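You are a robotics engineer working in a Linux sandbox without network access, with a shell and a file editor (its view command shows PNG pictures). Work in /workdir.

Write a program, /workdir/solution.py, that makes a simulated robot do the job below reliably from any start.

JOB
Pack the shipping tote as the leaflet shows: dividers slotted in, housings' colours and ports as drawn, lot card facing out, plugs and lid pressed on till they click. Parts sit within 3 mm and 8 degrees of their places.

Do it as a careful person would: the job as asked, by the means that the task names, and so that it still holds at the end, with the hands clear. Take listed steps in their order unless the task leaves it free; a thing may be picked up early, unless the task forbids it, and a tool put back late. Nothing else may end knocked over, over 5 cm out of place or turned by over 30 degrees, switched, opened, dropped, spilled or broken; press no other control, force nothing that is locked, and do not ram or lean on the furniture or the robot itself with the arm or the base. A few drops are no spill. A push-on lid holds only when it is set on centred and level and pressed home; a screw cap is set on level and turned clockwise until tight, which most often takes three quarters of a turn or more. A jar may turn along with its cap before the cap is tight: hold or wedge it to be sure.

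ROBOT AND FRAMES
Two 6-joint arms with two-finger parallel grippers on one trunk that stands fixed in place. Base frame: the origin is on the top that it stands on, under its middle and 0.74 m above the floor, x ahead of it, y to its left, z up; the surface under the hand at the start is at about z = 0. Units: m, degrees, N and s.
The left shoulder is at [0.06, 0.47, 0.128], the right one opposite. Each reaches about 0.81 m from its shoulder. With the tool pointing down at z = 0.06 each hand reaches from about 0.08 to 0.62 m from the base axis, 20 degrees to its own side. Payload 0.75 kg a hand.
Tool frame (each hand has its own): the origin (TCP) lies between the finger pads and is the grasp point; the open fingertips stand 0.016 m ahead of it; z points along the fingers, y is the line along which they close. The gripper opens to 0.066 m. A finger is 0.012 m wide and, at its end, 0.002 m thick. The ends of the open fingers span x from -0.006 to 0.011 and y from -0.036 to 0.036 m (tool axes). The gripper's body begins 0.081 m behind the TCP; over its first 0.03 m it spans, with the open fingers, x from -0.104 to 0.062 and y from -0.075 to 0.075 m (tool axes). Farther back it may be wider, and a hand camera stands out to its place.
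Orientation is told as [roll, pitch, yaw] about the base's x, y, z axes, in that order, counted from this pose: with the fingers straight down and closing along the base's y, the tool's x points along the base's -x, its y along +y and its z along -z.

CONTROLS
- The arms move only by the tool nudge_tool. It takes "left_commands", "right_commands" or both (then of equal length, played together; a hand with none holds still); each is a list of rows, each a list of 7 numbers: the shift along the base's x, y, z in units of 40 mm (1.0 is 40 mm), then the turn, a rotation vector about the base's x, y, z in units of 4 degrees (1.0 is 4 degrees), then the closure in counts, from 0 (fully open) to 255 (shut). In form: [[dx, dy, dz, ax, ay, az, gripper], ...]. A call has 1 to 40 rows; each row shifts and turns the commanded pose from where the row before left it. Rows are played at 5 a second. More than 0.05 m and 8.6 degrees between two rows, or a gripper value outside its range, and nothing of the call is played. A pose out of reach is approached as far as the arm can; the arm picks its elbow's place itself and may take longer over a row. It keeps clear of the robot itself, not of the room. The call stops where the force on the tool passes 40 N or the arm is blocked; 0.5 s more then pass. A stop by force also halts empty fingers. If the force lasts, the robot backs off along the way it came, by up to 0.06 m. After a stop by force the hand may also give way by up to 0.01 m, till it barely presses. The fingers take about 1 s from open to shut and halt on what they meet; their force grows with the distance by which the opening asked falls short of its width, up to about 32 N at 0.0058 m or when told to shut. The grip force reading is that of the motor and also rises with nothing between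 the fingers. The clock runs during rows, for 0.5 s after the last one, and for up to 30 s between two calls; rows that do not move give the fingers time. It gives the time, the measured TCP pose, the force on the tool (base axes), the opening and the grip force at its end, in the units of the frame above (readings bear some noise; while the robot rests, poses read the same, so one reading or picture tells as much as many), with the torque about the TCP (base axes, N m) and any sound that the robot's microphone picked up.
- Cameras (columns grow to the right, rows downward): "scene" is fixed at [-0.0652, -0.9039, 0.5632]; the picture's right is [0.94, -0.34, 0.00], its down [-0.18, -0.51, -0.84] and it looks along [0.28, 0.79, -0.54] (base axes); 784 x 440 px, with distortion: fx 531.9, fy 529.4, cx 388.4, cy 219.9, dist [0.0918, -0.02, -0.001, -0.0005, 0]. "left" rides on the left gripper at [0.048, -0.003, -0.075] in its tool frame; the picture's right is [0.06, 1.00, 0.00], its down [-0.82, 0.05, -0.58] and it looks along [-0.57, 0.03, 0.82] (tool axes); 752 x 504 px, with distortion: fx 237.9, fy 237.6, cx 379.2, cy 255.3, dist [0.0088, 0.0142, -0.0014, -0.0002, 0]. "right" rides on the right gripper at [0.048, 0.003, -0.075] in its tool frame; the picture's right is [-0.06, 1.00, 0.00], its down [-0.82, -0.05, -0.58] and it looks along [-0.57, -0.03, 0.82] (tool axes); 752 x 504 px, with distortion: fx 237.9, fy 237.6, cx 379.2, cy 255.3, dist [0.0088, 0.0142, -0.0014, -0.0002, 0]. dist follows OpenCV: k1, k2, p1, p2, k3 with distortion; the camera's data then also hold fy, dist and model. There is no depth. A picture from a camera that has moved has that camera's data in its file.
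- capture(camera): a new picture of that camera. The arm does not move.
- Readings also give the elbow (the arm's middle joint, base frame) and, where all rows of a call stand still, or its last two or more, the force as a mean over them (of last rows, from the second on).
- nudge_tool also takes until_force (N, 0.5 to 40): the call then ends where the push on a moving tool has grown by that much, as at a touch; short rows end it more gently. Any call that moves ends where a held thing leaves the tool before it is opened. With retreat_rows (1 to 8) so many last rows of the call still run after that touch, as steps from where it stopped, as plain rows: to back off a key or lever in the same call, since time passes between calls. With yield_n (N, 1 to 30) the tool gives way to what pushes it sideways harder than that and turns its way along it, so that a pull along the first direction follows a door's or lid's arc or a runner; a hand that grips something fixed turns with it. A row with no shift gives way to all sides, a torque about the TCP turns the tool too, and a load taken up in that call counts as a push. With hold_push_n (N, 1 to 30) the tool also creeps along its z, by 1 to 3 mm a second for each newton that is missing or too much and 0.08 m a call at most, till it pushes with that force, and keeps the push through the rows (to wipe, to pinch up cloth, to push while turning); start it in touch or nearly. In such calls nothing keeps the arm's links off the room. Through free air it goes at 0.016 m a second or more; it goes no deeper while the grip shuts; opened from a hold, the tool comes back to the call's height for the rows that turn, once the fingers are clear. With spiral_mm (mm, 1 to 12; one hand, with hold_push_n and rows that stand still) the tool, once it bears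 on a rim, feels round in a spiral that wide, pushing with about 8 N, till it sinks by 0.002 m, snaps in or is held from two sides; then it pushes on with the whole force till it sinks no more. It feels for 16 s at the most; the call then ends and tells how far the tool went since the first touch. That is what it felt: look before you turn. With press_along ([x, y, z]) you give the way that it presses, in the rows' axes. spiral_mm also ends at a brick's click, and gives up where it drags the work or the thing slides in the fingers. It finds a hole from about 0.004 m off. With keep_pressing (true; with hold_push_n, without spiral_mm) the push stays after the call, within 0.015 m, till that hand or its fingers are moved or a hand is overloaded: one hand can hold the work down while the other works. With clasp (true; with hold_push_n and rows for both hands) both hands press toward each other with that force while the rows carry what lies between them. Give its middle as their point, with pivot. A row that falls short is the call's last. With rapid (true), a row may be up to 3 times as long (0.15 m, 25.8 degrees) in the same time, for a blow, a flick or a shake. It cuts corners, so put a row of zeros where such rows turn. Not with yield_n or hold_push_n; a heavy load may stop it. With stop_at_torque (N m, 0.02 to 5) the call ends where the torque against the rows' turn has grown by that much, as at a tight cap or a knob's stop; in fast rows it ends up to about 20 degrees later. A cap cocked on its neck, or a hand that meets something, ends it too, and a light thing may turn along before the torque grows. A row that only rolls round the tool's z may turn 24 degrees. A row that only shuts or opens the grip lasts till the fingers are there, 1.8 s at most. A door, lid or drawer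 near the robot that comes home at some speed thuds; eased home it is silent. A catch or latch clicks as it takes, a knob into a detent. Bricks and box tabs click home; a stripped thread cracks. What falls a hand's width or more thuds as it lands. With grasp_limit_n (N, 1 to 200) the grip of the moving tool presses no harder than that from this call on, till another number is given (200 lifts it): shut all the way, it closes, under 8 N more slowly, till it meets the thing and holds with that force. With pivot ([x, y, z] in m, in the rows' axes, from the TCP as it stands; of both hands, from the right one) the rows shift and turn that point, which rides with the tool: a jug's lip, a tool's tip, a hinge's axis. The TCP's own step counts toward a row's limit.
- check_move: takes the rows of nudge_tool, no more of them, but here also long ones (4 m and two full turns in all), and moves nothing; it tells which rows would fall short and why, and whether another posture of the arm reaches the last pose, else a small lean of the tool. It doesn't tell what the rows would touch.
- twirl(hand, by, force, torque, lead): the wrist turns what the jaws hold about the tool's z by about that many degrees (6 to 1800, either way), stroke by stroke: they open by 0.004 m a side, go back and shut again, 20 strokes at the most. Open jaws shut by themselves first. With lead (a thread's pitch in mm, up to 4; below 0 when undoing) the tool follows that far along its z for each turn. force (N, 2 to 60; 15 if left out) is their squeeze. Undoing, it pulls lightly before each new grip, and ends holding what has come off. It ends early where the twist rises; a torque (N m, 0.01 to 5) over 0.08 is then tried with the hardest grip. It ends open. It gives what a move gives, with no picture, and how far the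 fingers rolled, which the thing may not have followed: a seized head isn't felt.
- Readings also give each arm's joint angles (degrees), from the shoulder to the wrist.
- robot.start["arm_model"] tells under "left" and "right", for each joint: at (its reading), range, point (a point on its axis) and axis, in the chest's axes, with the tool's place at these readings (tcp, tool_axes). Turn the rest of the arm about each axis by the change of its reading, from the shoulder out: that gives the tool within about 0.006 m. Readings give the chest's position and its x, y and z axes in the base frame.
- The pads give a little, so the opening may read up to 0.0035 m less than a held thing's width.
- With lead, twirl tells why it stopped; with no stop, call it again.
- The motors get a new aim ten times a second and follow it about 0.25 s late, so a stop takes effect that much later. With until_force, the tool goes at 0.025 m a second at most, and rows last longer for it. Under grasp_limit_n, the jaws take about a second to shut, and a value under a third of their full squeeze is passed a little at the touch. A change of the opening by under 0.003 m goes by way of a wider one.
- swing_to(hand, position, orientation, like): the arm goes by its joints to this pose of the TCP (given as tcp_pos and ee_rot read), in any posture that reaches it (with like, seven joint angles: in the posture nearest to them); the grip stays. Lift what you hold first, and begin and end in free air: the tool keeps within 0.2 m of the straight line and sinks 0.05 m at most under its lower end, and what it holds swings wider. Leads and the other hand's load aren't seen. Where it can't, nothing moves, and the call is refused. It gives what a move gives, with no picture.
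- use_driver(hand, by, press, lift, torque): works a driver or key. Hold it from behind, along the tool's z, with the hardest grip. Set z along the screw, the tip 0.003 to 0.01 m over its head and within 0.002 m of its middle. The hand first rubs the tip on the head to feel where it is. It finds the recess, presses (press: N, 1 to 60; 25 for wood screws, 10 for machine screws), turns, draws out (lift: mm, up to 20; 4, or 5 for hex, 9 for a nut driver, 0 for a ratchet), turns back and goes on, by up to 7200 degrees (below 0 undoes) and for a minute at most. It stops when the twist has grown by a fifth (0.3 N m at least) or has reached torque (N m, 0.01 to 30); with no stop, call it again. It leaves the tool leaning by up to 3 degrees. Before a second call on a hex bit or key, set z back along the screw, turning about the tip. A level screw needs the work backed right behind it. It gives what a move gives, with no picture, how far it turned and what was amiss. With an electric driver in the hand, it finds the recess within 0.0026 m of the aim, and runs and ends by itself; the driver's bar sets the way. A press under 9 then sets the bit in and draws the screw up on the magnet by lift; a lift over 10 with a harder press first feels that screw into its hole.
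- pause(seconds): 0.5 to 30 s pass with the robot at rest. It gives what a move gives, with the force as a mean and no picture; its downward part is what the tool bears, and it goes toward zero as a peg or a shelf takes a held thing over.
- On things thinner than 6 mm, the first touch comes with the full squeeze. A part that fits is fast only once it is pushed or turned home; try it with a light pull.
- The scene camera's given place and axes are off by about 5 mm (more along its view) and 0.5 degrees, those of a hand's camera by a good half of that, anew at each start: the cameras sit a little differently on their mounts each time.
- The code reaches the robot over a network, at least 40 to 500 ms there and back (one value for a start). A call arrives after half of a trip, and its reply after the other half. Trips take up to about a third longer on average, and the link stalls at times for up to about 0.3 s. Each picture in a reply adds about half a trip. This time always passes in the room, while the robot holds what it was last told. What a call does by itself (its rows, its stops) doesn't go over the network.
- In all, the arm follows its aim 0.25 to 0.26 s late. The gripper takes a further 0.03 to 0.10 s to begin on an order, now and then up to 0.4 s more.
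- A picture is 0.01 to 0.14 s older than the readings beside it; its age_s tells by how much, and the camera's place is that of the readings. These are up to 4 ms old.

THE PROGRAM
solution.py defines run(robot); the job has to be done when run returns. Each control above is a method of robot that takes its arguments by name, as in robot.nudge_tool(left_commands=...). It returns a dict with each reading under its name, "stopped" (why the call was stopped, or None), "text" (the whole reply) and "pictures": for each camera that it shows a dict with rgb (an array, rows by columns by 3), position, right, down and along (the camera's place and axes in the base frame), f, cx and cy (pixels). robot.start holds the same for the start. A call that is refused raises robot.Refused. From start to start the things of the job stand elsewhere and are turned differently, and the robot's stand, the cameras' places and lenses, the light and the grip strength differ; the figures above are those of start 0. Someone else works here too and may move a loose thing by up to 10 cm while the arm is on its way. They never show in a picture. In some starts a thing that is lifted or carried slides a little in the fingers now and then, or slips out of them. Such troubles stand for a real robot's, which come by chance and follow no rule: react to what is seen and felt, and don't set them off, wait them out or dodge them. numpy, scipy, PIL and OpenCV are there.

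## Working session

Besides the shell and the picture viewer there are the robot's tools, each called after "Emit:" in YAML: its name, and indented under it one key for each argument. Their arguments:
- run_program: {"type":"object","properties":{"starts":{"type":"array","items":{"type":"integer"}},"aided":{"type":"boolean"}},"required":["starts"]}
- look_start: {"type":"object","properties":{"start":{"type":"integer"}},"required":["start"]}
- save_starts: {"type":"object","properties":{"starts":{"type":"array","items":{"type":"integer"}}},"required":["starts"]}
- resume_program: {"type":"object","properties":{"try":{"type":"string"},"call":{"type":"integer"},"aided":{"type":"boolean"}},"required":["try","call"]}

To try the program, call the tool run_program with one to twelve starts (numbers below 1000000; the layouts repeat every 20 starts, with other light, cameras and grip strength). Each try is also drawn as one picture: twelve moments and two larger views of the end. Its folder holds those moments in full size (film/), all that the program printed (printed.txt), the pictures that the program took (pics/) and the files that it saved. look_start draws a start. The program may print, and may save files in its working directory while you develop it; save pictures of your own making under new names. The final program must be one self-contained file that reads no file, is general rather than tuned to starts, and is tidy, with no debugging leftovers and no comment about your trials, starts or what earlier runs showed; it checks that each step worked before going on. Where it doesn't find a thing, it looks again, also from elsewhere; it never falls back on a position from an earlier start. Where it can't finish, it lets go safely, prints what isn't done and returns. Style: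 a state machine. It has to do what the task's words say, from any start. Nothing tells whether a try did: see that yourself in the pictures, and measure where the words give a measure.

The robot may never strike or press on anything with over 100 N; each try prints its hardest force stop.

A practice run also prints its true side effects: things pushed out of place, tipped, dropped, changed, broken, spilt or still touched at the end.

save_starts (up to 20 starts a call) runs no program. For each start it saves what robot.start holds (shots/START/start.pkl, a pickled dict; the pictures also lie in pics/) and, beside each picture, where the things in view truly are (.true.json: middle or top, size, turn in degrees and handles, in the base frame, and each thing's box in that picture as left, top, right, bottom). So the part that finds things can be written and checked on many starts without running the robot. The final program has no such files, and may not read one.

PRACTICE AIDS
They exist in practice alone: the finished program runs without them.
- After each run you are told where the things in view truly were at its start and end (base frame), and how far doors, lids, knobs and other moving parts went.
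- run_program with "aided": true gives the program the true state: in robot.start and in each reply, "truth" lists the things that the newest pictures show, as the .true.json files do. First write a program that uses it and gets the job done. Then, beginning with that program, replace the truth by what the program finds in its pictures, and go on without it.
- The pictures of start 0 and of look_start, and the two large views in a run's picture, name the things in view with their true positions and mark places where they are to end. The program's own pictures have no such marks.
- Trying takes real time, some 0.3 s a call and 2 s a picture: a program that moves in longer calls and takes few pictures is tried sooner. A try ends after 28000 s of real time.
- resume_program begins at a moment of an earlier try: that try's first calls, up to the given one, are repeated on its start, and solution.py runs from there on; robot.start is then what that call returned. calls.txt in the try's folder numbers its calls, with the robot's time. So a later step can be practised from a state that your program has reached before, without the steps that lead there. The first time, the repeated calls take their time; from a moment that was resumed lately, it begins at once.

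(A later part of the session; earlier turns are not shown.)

View /workdir/start0/pics/000_scene.png

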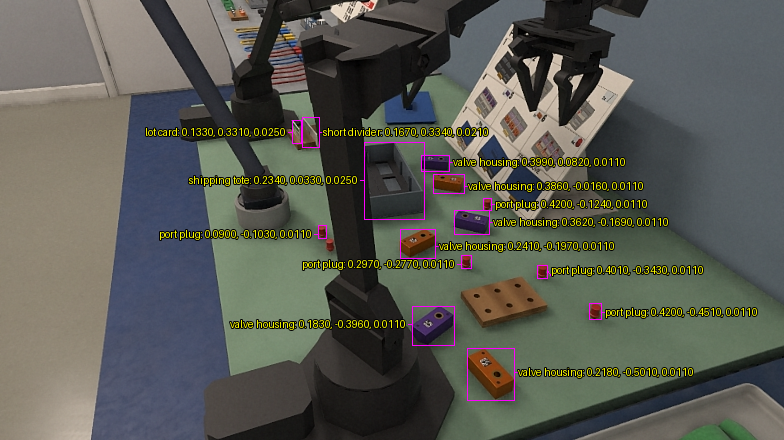

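View /workdir/runs/010_start0/film.png

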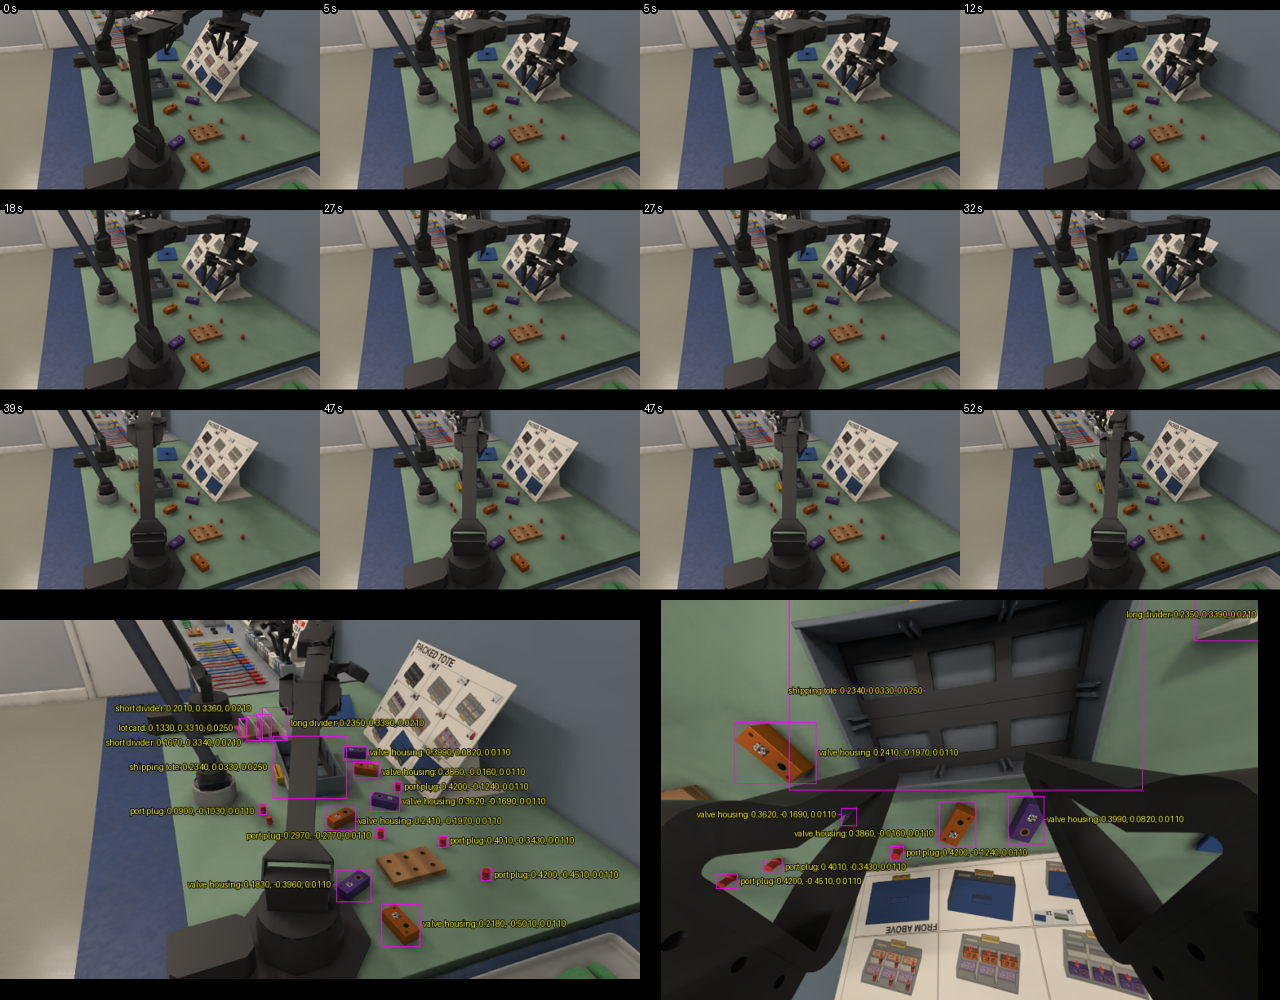

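```bash
cd /workdir && cat > dev/rp.py <<'E'
"""Offline replay of a recorded run."""
import sys,pickle,glob,re,io,cv2,numpy as np
sys.path[:0]=['/workdir/dev','/workdir']
def recs(run):
    f=open(f'/workdir/runs/{run}/rec.pkl','rb');L=[]
    while True:
        try: L.append(pickle.load(f))
        except EOFError: return L
def picfiles(run):
    return sorted(glob.glob(f'/workdir/runs/{run}/pics/*.png'),key=lambda f:int(f.split('/')[-1].split('_')[0]))
class End(BaseException): pass
class Replay:
    class Refused(Exception): pass
    def __init__(s,run,out=None,until=10**9):
        s.L=recs(run);s.n=0;s.out=out or sys.stdout;s.until=until;s.t=0
        F=picfiles(run);s.F=[f for f in F if '/000_' not in f];s.k=0
        s.start=s.L[0][2]
        for c,p in s.start['pictures'].items(): p['rgb']=cv2.imread(f'/workdir/runs/{run}/pics/000_{c}.png')[:,:,::-1]
    def __getattr__(s,m):
        def f(**k):
            if s.n+1>=len(s.L) or s.n>=s.until: raise End()
            s.n+=1;mm,kk,r=s.L[s.n]
            if mm!=m or (m=='capture' and kk!=k): print('DIVERGED at',s.n,m,mm);raise End()
            r=dict(r);r['pictures']={c:dict(p) for c,p in r['pictures'].items()};s.t=r.get('time_s',s.t)
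            if m=='capture':
                for c,p in r['pictures'].items():
                    assert s.F[s.k].endswith(c+'.png'),(s.F[s.k],c);p['rgb']=cv2.imread(s.F[s.k])[:,:,::-1];s.k+=1
            return r
        return f
E
cd dev && python3 -c "
from rp import *
from core import *
np.set_printoptions(precision=1,suppress=True,linewidth=200)
L=recs('010_start0')
for m,k,r in L[-3:]:
    print(m,{a:len(b) for a,b in k.items()});print(r['text'][:900]); print(list(r['pictures']))
print(np.array(L[-1][1]['right_commands']).sum(0)*[40,40,40,4,4,4,0])
"; cat ../runs/010_start0/calls.txt | cut -c1-150 | tail -8
```

```text
nudge_tool {'right_commands': 13}
time_s: 46.8
left_tcp_pos: [0.2978, 0.4305, 0.2069]
left_ee_rot: [-1.3, 0.6, 2.7]
left_wrist_force: [2.0, -0.7, 0.6]
left_wrist_torque: [-0.01, -0.01, -0.01]
left_width: 0.066
left_grip_force: 0.0
left_joint angles: [8.3, -21.9, 0.0, 116.2, 1.4, 86.2, 10.9]
left_elbow: [0.004, 0.478, 0.429]
right_tcp_pos: [0.2452, 0.0241, 0.1726]
right_ee_rot: [6.1, -6.0, 107.9]
right_wrist_force: [2.4, 5.6, 2.1]
right_wrist_torque: [-0.1, 0.04, -0.02]
right_width: 0.066
right_grip_force: 0.1
right_joint angles: [66.2, 36.9, 0.0, 45.9, 8.6, 96.7, -41.0]
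right_elbow: [0.1521, -0.262, 0.3318]
right joints allow a turn about the tool's z of: [210.0, -130.0]
chest position: [-0.0, -0.0001, 0.1279]
chest axes: [[1.0, 0.0, 0.0], [0.0, 1.0, 0.0], [0.0, 0.0, 1.0]]
[]
capture {'camera': 5}
taken
['right']
nudge_tool {'right_commands': 19}
time_s: 51.6
left_tcp_pos: [0.2976, 0.4306, 0.2069]
left_ee_rot: [-1.2, 0.6, 2.7]
left_wrist_force: [1.4, 0.2, 0.8]
left_wrist_torque: [0.0, 0.01, -0.01]
left_width: 0.066
left_grip_force: 0.0
left_joint angles: [8.3, -22.0, 0.0, 116.2, 1.4, 86.2, 10.9]
left_elbow: [0.004, 0.478, 0.429]
right_tcp_pos: [0.2685, 0.0187, 0.1566]
right_ee_rot: [-2.1, 10.1, -10.3]
right_wrist_force: [-2.1, -3.7, -1.3]
right_wrist_torque: [0.08, -0.02, 0.01]
right_width: 0.066
right_grip_force: 0.1
right_joint angles: [63.5, 44.1, 0.0, 36.0, 9.5, 104.5, 75.5]
right_elbow: [0.1721, -0.245, 0.3022]
right joints allow a turn about the tool's z of: [100.0, -250.0]
chest position: [-0.0, -0.0001, 0.1279]
chest axes: [[1.0, 0.0, 0.0], [0.0, 1.0, 0.0], [0.0, 0.0, 1.0]]
[]
[  23.6   -2.5  -28.7  -22.4    9.4 -117.4    0. ]
23 38.7 s capture
24 40.6 s nudge_tool
25 40.8 s capture
26 43.2 s nudge_tool
27 43.4 s capture
28 46.8 s nudge_tool
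29 47.0 s capture
30 51.6 s nudge_tool
```

```bash
cd /workdir && python3 - <<'E'
from ed import *
sub('50','''        if length(self.q - last) > 4 * DEG:
            raise Trouble(f"the {self.name} arm fell short")
        self.aim = self.q - self.SAG + slack * self.PLAY
''','''        self.aim = self.q - self.SAG + slack * self.PLAY
        if length((forward(self.shoulder, self.q) - forward(self.shoulder, last))[:3, 3]) > 0.03:
            raise Trouble(f"the {self.name} arm fell short")
''')
E
python3 build.py dev/wrap.py dev/x3.py
```

```text
(no output)
```

Emit:
run_program:
  starts: [0,1,2,3,4,5]
  aided: true

```text
start 0: the program ran to its end; ended at 90 s after 51 calls; force stops 0; side effects: none; picture: runs/011_start0/film.png
truly, at the start (base frame, m): shipping tote middle [0.234, 0.033, 0.025], turned -97.0 degrees; long divider middle [0.235, 0.339, 0.021], turned -86.0 degrees; short divider middle [0.201, 0.336, 0.021], turned -86.0 degrees; short divider middle [0.167, 0.334, 0.021], turned -86.0 degrees; lot card middle [0.133, 0.331, 0.025], turned -86.0 degrees; valve housing middle [0.399, 0.082, 0.011], turned 151.0 degrees; valve housing middle [0.183, -0.396, 0.011], turned -156.0 degrees; valve housing middle [0.362, -0.169, 0.011], turned -44.0 degrees; valve housing middle [0.218, -0.501, 0.011], turned 100.0 degrees; valve housing middle [0.386, -0.016, 0.011], turned -40.0 degrees; valve housing middle [0.241, -0.197, 0.011], turned -161.0 degrees; port plug middle [0.09, -0.103, 0.011], turned -152.0 degrees; port plug middle [0.297, -0.277, 0.011], turned -121.0 degrees; port plug middle [0.401, -0.343, 0.011], turned 80.0 degrees; port plug middle [0.42, -0.124, 0.011], turned 31.0 degrees; port plug middle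 [0.42, -0.451, 0.011], turned 146.0 degrees
truly, at the end (base frame, m): shipping tote middle [0.234, 0.033, 0.025], turned -97.0 degrees; long divider middle [0.235, 0.339, 0.021], turned -86.0 degrees; short divider middle [0.201, 0.336, 0.021], turned -86.0 degrees; short divider middle [0.167, 0.334, 0.021], turned -86.0 degrees; lot card middle [0.133, 0.331, 0.025], turned -86.0 degrees; valve housing middle [0.399, 0.082, 0.011], turned 151.0 degrees; valve housing middle [0.183, -0.396, 0.011], turned -156.0 degrees; valve housing middle [0.362, -0.169, 0.011], turned -44.0 degrees; valve housing middle [0.218, -0.501, 0.011], turned 100.0 degrees; valve housing middle [0.241, -0.197, 0.011], turned -161.0 degrees; port plug middle [0.09, -0.103, 0.011], turned -152.0 degrees; port plug middle [0.297, -0.277, 0.011], turned -121.0 degrees; port plug middle [0.401, -0.343, 0.011], turned 80.0 degrees; port plug middle [0.42, -0.124, 0.011], turned 31.0 degrees; port plug middle [0.42, -0.451, 0.011], turned 146.0 degrees; port plug middle [0.093, -0.149, 0.011], turned 25.0 degrees

start 1: the program ran to its end; ended at 90 s after 49 calls; force stops 0; side effects: none; picture: runs/011_start1/film.png
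truly, at the start (base frame, m): shipping tote middle [0.285, 0.075, 0.025], turned 120.0 degrees; long divider middle [0.239, 0.353, 0.021], turned -58.0 degrees; short divider middle [0.21, 0.335, 0.021], turned -58.0 degrees; short divider middle [0.181, 0.317, 0.021], turned -58.0 degrees; lot card middle [0.152, 0.3, 0.025], turned -58.0 degrees; valve housing middle [0.147, -0.336, 0.011], turned -109.0 degrees; valve housing middle [0.258, -0.46, 0.011], turned -168.0 degrees; valve housing middle [0.332, -0.288, 0.011], turned -168.0 degrees; valve housing middle [0.54, -0.326, 0.011], turned 138.0 degrees; valve housing middle [0.079, -0.143, 0.011], turned 71.0 degrees; valve housing middle [0.1, -0.055, 0.011], turned 137.0 degrees; port plug middle [0.31, -0.181, 0.011], turned 31.0 degrees; port plug middle [0.243, -0.103, 0.011], turned 13.0 degrees; port plug middle [0.417, -0.152, 0.011], turned 85.0 degrees; port plug middle [0.294, -0.131, 0.011], turned -138.0 degrees; port plug middle [0.142, -0.252, 0.011], turned 169.0 degrees
truly, at the end (base frame, m): shipping tote middle [0.285, 0.075, 0.025], turned 120.0 degrees; long divider middle [0.239, 0.353, 0.021], turned -58.0 degrees; short divider middle [0.21, 0.335, 0.021], turned -58.0 degrees; short divider middle [0.181, 0.317, 0.021], turned -58.0 degrees; lot card middle [0.152, 0.3, 0.025], turned -58.0 degrees; valve housing middle [0.147, -0.336, 0.011], turned -109.0 degrees; valve housing middle [0.258, -0.46, 0.011], turned -168.0 degrees; valve housing middle [0.54, -0.326, 0.011], turned 138.0 degrees; valve housing middle [0.079, -0.143, 0.011], turned 71.0 degrees; valve housing middle [0.1, -0.055, 0.011], turned 137.0 degrees; port plug middle [0.31, -0.181, 0.011], turned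 31.0 degrees; port plug middle [0.243, -0.103, 0.011], turned 13.0 degrees; port plug middle [0.417, -0.152, 0.011], turned 85.0 degrees; port plug middle [0.294, -0.131, 0.011], turned -138.0 degrees; port plug middle [0.142, -0.252, 0.011], turned 169.0 degrees; port plug middle [0.27, -0.169, 0.011], turned -115.0 degrees

start 2: the program ran to its end; ended at 79 s after 49 calls; force stops 0; side effects: none; picture: runs/011_start2/film.png
truly, at the start (base frame, m): shipping tote middle [0.341, 0.058, 0.025], turned -84.0 degrees; long divider middle [0.365, 0.378, 0.021], turned -83.0 degrees; short divider middle [0.332, 0.374, 0.021], turned -83.0 degrees; short divider middle [0.298, 0.37, 0.021], turned -83.0 degrees; lot card middle [0.264, 0.366, 0.025], turned -83.0 degrees; valve housing middle [0.366, -0.139, 0.011], turned 147.0 degrees; valve housing middle [0.494, -0.281, 0.011], turned -122.0 degrees; valve housing middle [0.475, -0.018, 0.011], turned 53.0 degrees; valve housing middle [0.383, -0.501, 0.011], turned -82.0 degrees; valve housing middle [0.253, -0.245, 0.011], turned -49.0 degrees; valve housing middle [0.417, -0.284, 0.011], turned -175.0 degrees; port plug middle [0.354, -0.259, 0.011], turned 77.0 degrees; port plug middle [0.199, -0.059, 0.011], turned -173.0 degrees; port plug middle [0.544, -0.358, 0.011], turned 132.0 degrees; port plug middle [0.315, -0.204, 0.011], turned -28.0 degrees; port plug middle [0.295, -0.136, 0.011], turned -32.0 degrees
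truly, at the end (base frame, m): shipping tote middle [0.341, 0.058, 0.025], turned -84.0 degrees; long divider middle [0.365, 0.378, 0.021], turned -83.0 degrees; short divider middle [0.332, 0.374, 0.021], turned -83.0 degrees; short divider middle [0.298, 0.37, 0.021], turned -83.0 degrees; lot card middle [0.264, 0.366, 0.025], turned -83.0 degrees; valve housing middle [0.366, -0.139, 0.011], turned 147.0 degrees; valve housing middle [0.494, -0.281, 0.011], turned -122.0 degrees; valve housing middle [0.475, -0.018, 0.011], turned 53.0 degrees; valve housing middle [0.383, -0.501, 0.011], turned -82.0 degrees; valve housing middle [0.253, -0.245, 0.011], turned -49.0 degrees; valve housing middle [0.417, -0.284, 0.011], turned -175.0 degrees; port plug middle [0.354, -0.259, 0.011], turned 77.0 degrees; port plug middle [0.199, -0.059, 0.011], turned -173.0 degrees; port plug middle [0.544, -0.358, 0.011], turned 132.0 degrees; port plug middle [0.315, -0.204, 0.011], turned -28.0 degrees; port plug middle [0.295, -0.136, 0.011], turned -32.0 degrees

start 3: the program ran to its end; ended at 77 s after 49 calls; force stops 0; side effects: none; picture: runs/011_start3/film.png
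truly, at the start (base frame, m): shipping tote middle [0.31, 0.083, 0.025], turned -89.0 degrees; long divider middle [0.279, 0.337, 0.021], turned -115.0 degrees; short divider middle [0.249, 0.352, 0.021], turned -115.0 degrees; short divider middle [0.218, 0.366, 0.021], turned -115.0 degrees; lot card middle [0.187, 0.381, 0.025], turned -115.0 degrees; valve housing middle [0.113, -0.035, 0.011], turned 127.0 degrees; valve housing middle [0.496, -0.469, 0.011], turned 58.0 degrees; valve housing middle [0.346, -0.152, 0.011], turned 9.0 degrees; valve housing middle [0.156, -0.343, 0.011], turned 141.0 degrees; valve housing middle [0.454, 0.01, 0.011], turned -103.0 degrees; valve housing middle [0.154, -0.137, 0.011], turned 91.0 degrees; port plug middle [0.297, -0.241, 0.011], turned 78.0 degrees; port plug middle [0.486, -0.178, 0.011], turned 64.0 degrees; port plug middle [0.378, -0.212, 0.011], turned 129.0 degrees; port plug middle [0.326, -0.077, 0.011], turned -138.0 degrees; port plug middle [0.381, -0.299, 0.011], turned -93.0 degrees
truly, at the end (base frame, m): shipping tote middle [0.31, 0.083, 0.025], turned -89.0 degrees; long divider middle [0.279, 0.337, 0.021], turned -115.0 degrees; short divider middle [0.249, 0.352, 0.021], turned -115.0 degrees; short divider middle [0.218, 0.366, 0.021], turned -115.0 degrees; lot card middle [0.187, 0.381, 0.025], turned -115.0 degrees; valve housing middle [0.113, -0.035, 0.011], turned 127.0 degrees; valve housing middle [0.496, -0.469, 0.011], turned 58.0 degrees; valve housing middle [0.346, -0.152, 0.011], turned 9.0 degrees; valve housing middle [0.156, -0.343, 0.011], turned 141.0 degrees; valve housing middle [0.454, 0.01, 0.011], turned -103.0 degrees; valve housing middle [0.154, -0.137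, 0.011], turned 91.0 degrees; port plug middle [0.297, -0.241, 0.011], turned 78.0 degrees; port plug middle [0.486, -0.178, 0.011], turned 64.0 degrees; port plug middle [0.378, -0.212, 0.011], turned 129.0 degrees; port plug middle [0.381, -0.299, 0.011], turned -93.0 degrees; port plug middle [0.251, -0.38, 0.011], turned 44.0 degrees

start 4: the program ran to its end; ended at 139 s after 65 calls; force stops 0; side effects: none; picture: runs/011_start4/film.png
truly, at the start (base frame, m): shipping tote middle [0.316, 0.008, 0.025], turned 77.0 degrees; long divider middle [0.31, 0.307, 0.021], turned -104.0 degrees; short divider middle [0.277, 0.316, 0.021], turned -104.0 degrees; short divider middle [0.244, 0.324, 0.021], turned -104.0 degrees; lot card middle [0.211, 0.333, 0.025], turned -104.0 degrees; valve housing middle [0.284, -0.229, 0.011], turned -70.0 degrees; valve housing middle [0.029, -0.319, 0.011], turned 176.0 degrees; valve housing middle [0.346, -0.214, 0.011], turned 104.0 degrees; valve housing middle [0.329, -0.331, 0.011], turned -10.0 degrees; valve housing middle [0.1, -0.163, 0.011], turned -155.0 degrees; valve housing middle [0.54, -0.484, 0.011], turned -105.0 degrees; port plug middle [0.179, -0.219, 0.011], turned 175.0 degrees; port plug middle [0.162, -0.07, 0.011], turned -32.0 degrees; port plug middle [0.396, -0.321, 0.011], turned 37.0 degrees; port plug middle [0.465, -0.461, 0.011], turned -122.0 degrees; port plug middle [0.104, -0.027, 0.011], turned 20.0 degrees
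truly, at the end (base frame, m): shipping tote middle [0.316, 0.008, 0.025], turned 77.0 degrees; short divider middle [0.244, 0.324, 0.021], turned -104.0 degrees; lot card middle [0.211, 0.333, 0.025], turned -104.0 degrees; valve housing middle [0.284, -0.229, 0.011], turned -70.0 degrees; valve housing middle [0.029, -0.319, 0.011], turned 176.0 degrees; valve housing middle [0.346, -0.214, 0.011], turned 104.0 degrees; valve housing middle [0.329, -0.331, 0.011], turned -10.0 degrees; valve housing middle [0.54, -0.484, 0.011], turned -105.0 degrees; port plug middle [0.179, -0.219, 0.011], turned 175.0 degrees; port plug middle [0.396, -0.321, 0.011], turned 37.0 degrees; port plug middle [0.465, -0.461, 0.011], turned -122.0 degrees; port plug middle [0.104, -0.027, 0.011], turned 20.0 degrees; port plug middle [0.195, -0.473, 0.011], turned -16.0 degrees; tote lid middle [0.496, 0.339, 0.014], turned 61.0 degrees; plug holder middle [0.308, -0.43, 0.007], turned -90.0 degrees; divider holder middle [0.261, 0.32, 0.008], turned -104.0 degrees

start 5: the program ran to its end; ended at 105 s after 58 calls; force stops 1, the hardest at 82 N; side effects: none; picture: runs/011_start5/film.png
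truly, at the start (base frame, m): shipping tote middle [0.282, 0.068, 0.025], turned 94.0 degrees; long divider middle [0.254, 0.35, 0.021], turned -72.0 degrees; short divider middle [0.222, 0.34, 0.021], turned -72.0 degrees; short divider middle [0.19, 0.33, 0.021], turned -72.0 degrees; lot card middle [0.157, 0.319, 0.025], turned -72.0 degrees; valve housing middle [0.227, -0.259, 0.011], turned -20.0 degrees; valve housing middle [0.167, -0.129, 0.011], turned 59.0 degrees; valve housing middle [0.118, -0.244, 0.011], turned 35.0 degrees; valve housing middle [0.141, 0.104, 0.011], turned 105.0 degrees; valve housing middle [0.242, -0.125, 0.011], turned 79.0 degrees; valve housing middle [0.053, -0.162, 0.011], turned 23.0 degrees; port plug middle [0.195, -0.189, 0.011], turned 175.0 degrees; port plug middle [0.498, -0.382, 0.011], turned -166.0 degrees; port plug middle [0.454, -0.353, 0.011], turned -64.0 degrees; port plug middle [0.338, -0.243, 0.011], turned -156.0 degrees; port plug middle [0.338, -0.14, 0.011], turned -68.0 degrees
truly, at the end (base frame, m): shipping tote middle [0.282, 0.068, 0.025], turned 94.0 degrees; long divider middle [0.254, 0.35, 0.021], turned -72.0 degrees; short divider middle [0.222, 0.34, 0.021], turned -72.0 degrees; short divider middle [0.19, 0.33, 0.021], turned -72.0 degrees; lot card middle [0.157, 0.319, 0.025], turned -72.0 degrees; valve housing middle [0.227, -0.259, 0.011], turned -20.0 degrees; valve housing middle [0.167, -0.129, 0.011], turned 59.0 degrees; valve housing middle [0.118, -0.244, 0.011], turned 35.0 degrees; valve housing middle [0.141, 0.104, 0.011], turned 105.0 degrees; valve housing middle [0.242, -0.125, 0.011], turned 79.0 degrees; valve housing middle [0.053, -0.162, 0.011], turned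 23.0 degrees; port plug middle [0.195, -0.189, 0.011], turned 175.0 degrees; port plug middle [0.498, -0.382, 0.011], turned -166.0 degrees; port plug middle [0.11, -0.345, 0.011], turned -2.0 degrees; port plug middle [0.454, -0.353, 0.011], turned -64.0 degrees; port plug middle [0.338, -0.14, 0.011], turned -68.0 degrees
CRASH Trouble('the right arm was stopped: stopped in row 7 (right hand): the force on the tool passed its limit at 82 N (the readings are from after the stop); the commanded pose is now the measured one')
```

```bash
cd /workdir && for s in 0 1 2 3 4; do echo S$s $(grep tote runs/011_start$s/log.txt | awk '{printf "%s%s ", substr($3,1,1), ($4=="FAIL"?"F"$5:$4)}'); tail -2 runs/011_start$s/log.txt|head -1; done; cd dev; python3 -c "
from rp import *
np.set_printoptions(precision=2,suppress=True,linewidth=200)
L=recs('011_start5')
for m,k,r in L[-3:]:
    print(m,[l for l in r['text'].split('\n') if l.startswith(('right_tcp','right_ee','right_joint','right_wrist_f','left_tcp'))])
print(np.array(L[-1][1]['right_commands'])[:9])
"
```

```text
S0 l1.00 l0.95 l0.99 l0.99 l1.00 l0.97 r0.87 r0.88 r0.97 rF0.77 r0.97 r0.89 r0.87 r0.93 rF0.00 rF0.00 l1.00 l0.94 lF0.00
 51 plug(94,-105,12 y85) plug(97,-151,12 y71) purp(188,-397,9 y-155) oran(245,-197,10 y-160) oran(223,-503,10 y99) plug(301,-277,12 y175) plug(406,-343,12 y175) plug(425,-450,12 y124) purp(367,-170,8 y-43) purp(402,82,9 y151) oran(389,-15,10 y-39) plug(424,-123,12 y125) lot (136,331,25 y95) shor(170,335,21 y94) shor(204,337,20 y94) long(238,340,21 y94) wood(314,-382,7 y180) wood(187,335,7 y4) leaf(548,-4,134 y-2 FALLEN) wall(850,0,500 y0) 6.1441141009999996
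S1 l0.98 l0.95 l0.96 l0.96 l0.99 l0.95 r0.92 r0.97 r0.88 r0.95 r0.92 r1.00 r1.00 rF0.97 rF0.00 l0.99 l0.94 lF0.00
 49 purp(145,-337,10 y-108) oran(75,-144,10 y72) oran(95,-54,9 y137) plug(139,-252,12 y176) purp(259,-461,10 y-166) plug(240,-102,12 y80) plug(268,-168,12 y64) plug(292,-130,12 y63) plug(308,-179,12 y48) purp(331,-287,9 y-167) oran(540,-323,9 y138) plug(415,-150,12 y121) lot (145,299,25 y122) shor(174,318,21 y122) shor(203,336,20 y122) long(232,354,21 y122) wood(308,-380,7 y180) wood(189,326,7 y32) leaf(546,15,135 y0 FALLEN) wall(838,14,500 y1) 5.384838298
S2 l0.87 l0.94 l0.94 l0.99 l1.00 l0.99 r0.96 r0.85 r0.88 r0.93 r0.84 rF0.00 r0.83 r0.99 rF0.00 l0.99 l0.88 lF0.93
 49 oran(255,-247,10 y-48) plug(200,-62,12 y89) plug(296,-138,12 y59) purp(478,-18,9 y53) oran(387,-504,10 y-81) plug(318,-206,12 y102) purp(496,-280,9 y-121) plug(479,-83,13 y92) plug(546,-358,12 y45) purp(369,-142,9 y146) oran(421,-287,9 y-174) plug(356,-261,12 y100) lot (264,364,25 y-81) wood(358,-380,7 y180) wood(308,370,7 y6) leaf(608,-1,135 y0 FALLEN) wall(894,15,500 y1) 6.927559842
S3 l0.92 l0.94 l0.95 l0.99 l1.00 l0.99 r0.90 r0.84 r0.83 r0.88 r0.87 rF0.67 r0.85 r0.92 rF0.00 l0.99 l0.89 lF0.00
 49 purp(108,-33,10 y126) oran(153,-343,10 y141) oran(151,-136,10 y91) plug(249,-381,12 y124) plug(295,-240,12 y2) plug(380,-298,12 y179) purp(495,-469,9 y58) purp(344,-152,9 y9) oran(451,11,10 y-103) plug(323,-76,12 y101) plug(376,-211,13 y104) plug(484,-176,12 y130) shor(213,367,21 y64) shor(243,352,21 y64) wood(356,-380,7 y180) wood(221,363,7 y154) leaf(598,-127,136 y2 FALLEN) wall(892,0,500 y0) 6.358841626
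S4 r0.90 l0.92 l0.99 l0.95 l1.00 l0.99 r0.91 r0.93 r0.99 r0.99 r0.94 rF0.00 r1.00 r0.91 rF0.00 l0.99 l1.00 lF0.00
 65 oran(103,-160,10 y-155) plug(107,-23,13 y79) plug(166,-67,12 y61) purp(286,-228,10 y-70) plug(182,-216,12 y101) plug(196,-473,12 y87) oran(331,-329,10 y-10) plug(399,-320,12 y177) oran(542,-481,9 y-105) plug(467,-459,12 y78) purp(350,-212,9 y104) lid(495,341,8 y61) lot (211,334,25 y75) shor(244,325,21 y75) shor(277,317,21 y75) wood(310,-430,7 y180) wood(254,323,7 y165) leaf(555,-84,135 y1 FALLEN) wall(846,0,500 y0) 7.452522726
nudge_tool ['left_tcp_pos: [0.2981, 0.4395, 0.2061]', 'right_tcp_pos: [0.4006, -0.3306, 0.2471]', 'right_ee_rot: [-1.0, 0.5, -0.8]', 'right_wrist_force: [-2.6, -0.6, -1.0]', 'right_joint angles: [22.7, 2.4, 0.0, 83.6, -0.7, 95.0, 23.3]']
capture []
nudge_tool ['left_tcp_pos: [0.2981, 0.4395, 0.2061]', 'right_tcp_pos: [0.5306, -0.3838, 0.2508]', 'right_ee_rot: [-1.0, 2.3, -1.9]', 'right_wrist_force: [-4.5, -0.4, 3.2]', 'right_joint angles: [10.6, 29.8, 0.0, 42.4, -0.5, 110.3, 12.2]']
[[ 0.35 -0.06  0.07 -0.01  0.01  0.    0.  ]
 [ 0.83 -0.2   0.13 -0.01  0.01 -0.02  0.  ]
 [ 0.82 -0.3   0.05 -0.01  0.01 -0.02  0.  ]
 [ 0.77 -0.41 -0.04 -0.01  0.01 -0.02  0.  ]
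 [ 0.69 -0.52 -0.14 -0.01  0.01 -0.03  0.  ]
 [ 0.24 -0.23 -0.08 -0.    0.01 -0.01  0.  ]
 [ 0.    0.    0.    0.    0.    0.    0.  ]]
```

View /workdir/runs/011_start5/film.png

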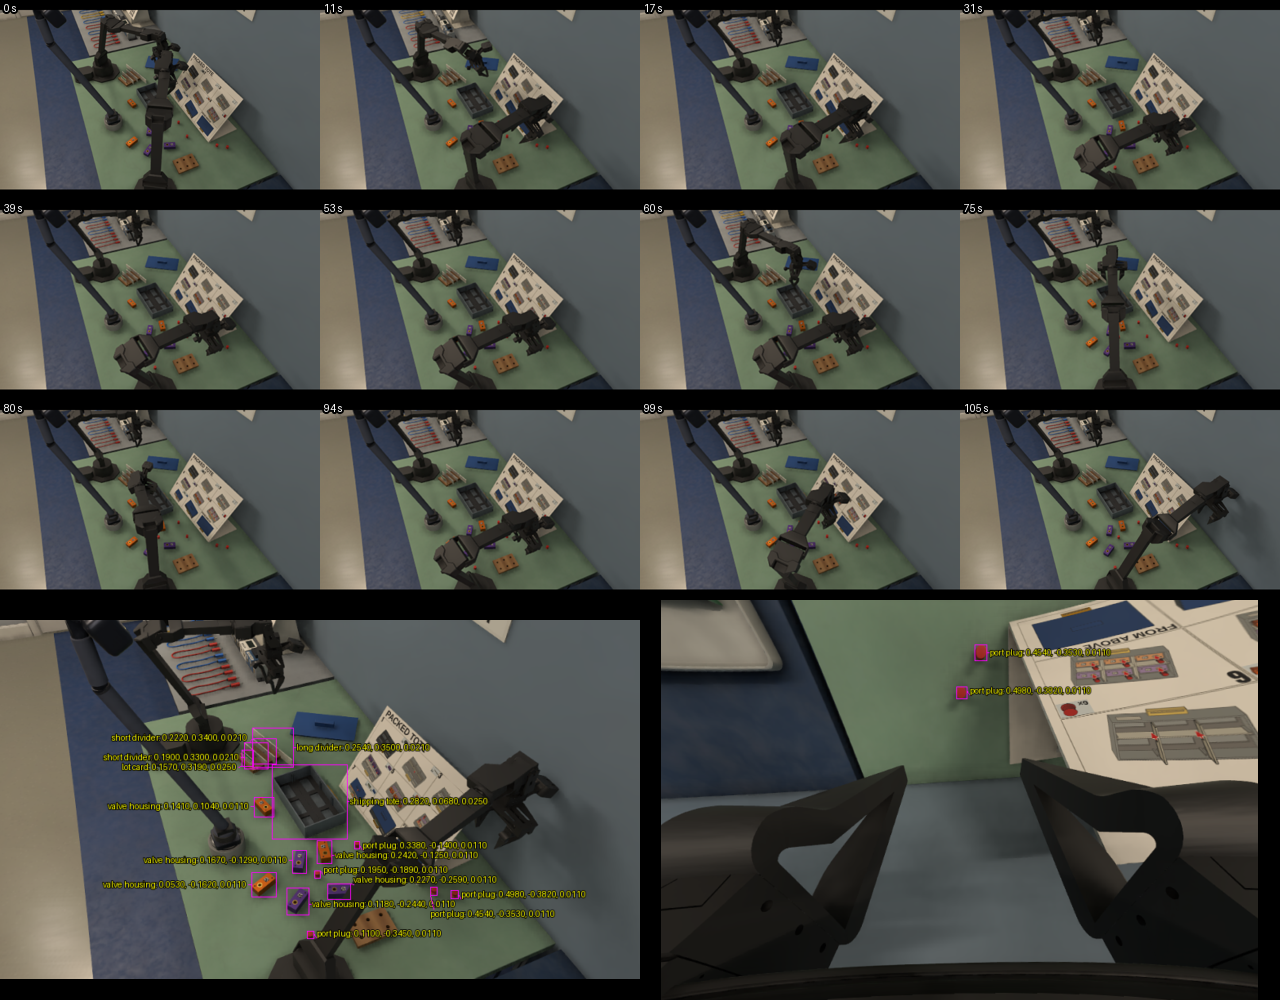

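```bash
cd /workdir && cat >> dev/rp.py <<'E'
def load(path='/workdir/solution.py'):
    import types
    m=types.ModuleType('sol');sys.modules['sol']=m;exec(compile(open(path).read(),path,'exec'),m.__dict__)
    m.VIEWS={}
    i=m.View.__init__
    def init(s,p,*a,**k): i(s,p,*a,**k);s.rgb=p['rgb'];s.n=m.G['r'].n;m.VIEWS[s.n]=s if m.KEEP(s.n) else None
    m.View.__init__=init;m.KEEP=lambda n:True
    return m
def replay(m,run,until=10**9,out=None):
    m.VIEWS.clear();r=Replay(run,out or io.StringIO(),until)
    try: m.run(r)
    except End: pass
    return m.G.get('p')
def gam(a,g=0.7): return (255*(a/255.)**g).astype(np.uint8)
def show(m,v,things=(),s=1,g=.7,dim=True):
    im=gam(np.ascontiguousarray(v.rgb[:,:,::-1]),g)
    if dim: im[v.free==0]=im[v.free==0]//3*2
    im=cv2.resize(im,None,fx=s,fy=s,interpolation=cv2.INTER_CUBIC)
    for t in things:
        pose=t.pose;seen,outward=v._visible(t.shape.edges,pose,[(None,b) for b in t.shape.solids]+list(getattr(t,'screens',[])))
        if len(seen)<2: continue
        at=seen['at'];P=lambda x:v.project(m.apply(pose,x));px=P(at);n=m.unit(P(at+1e-5*seen['run'])-px)[:,::-1]*(1,-1)
        n*=np.sign(((P(at+1e-5*outward)-px)*n).sum(1))[:,None]
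        gaps,found=v._match(seen,px,n,np.full(len(px),2.5))
        for p,gp,f in zip(px,gaps,found):
            cv2.circle(im,tuple((((p+.5)*s-.5)*16).astype(int).tolist()),14 if s<2 else 24,(0,0,255) if not f else (0,255,0) if abs(gp)<1.1 else (0,255,255) if gp>0 else (255,128,0),-1,cv2.LINE_AA,4)
    return im
def zoom(m,v,things,out=420,margin=15,g=.7,on=None):
    px=np.clip(v.project(things[0].corners if on is None else on),0,v.size);c=(px.min(0)+px.max(0))/2;r=(px.max(0)-px.min(0)).max()/2+margin;s=min(out/(2*r),6)
    im=show(m,v,things,s,g);return cv2.getRectSubPix(im,(out,out),tuple(((c+.5)*s).tolist()))
from mont import mont
E
cd dev && rm -f ../v/m.png && python3 -c "
from rp import *
m=load();ims=[]
for s in (0,2,3):
    p=replay(m,f'011_start{s}');V=list(m.VIEWS.values())
    ims+=[show(m,v,p.scene.loose+[p.scene.leaflet]) for v in V[-2:]]
mont(ims,2,'../v/m.png',.9)
"
```

```text
(no output)
```

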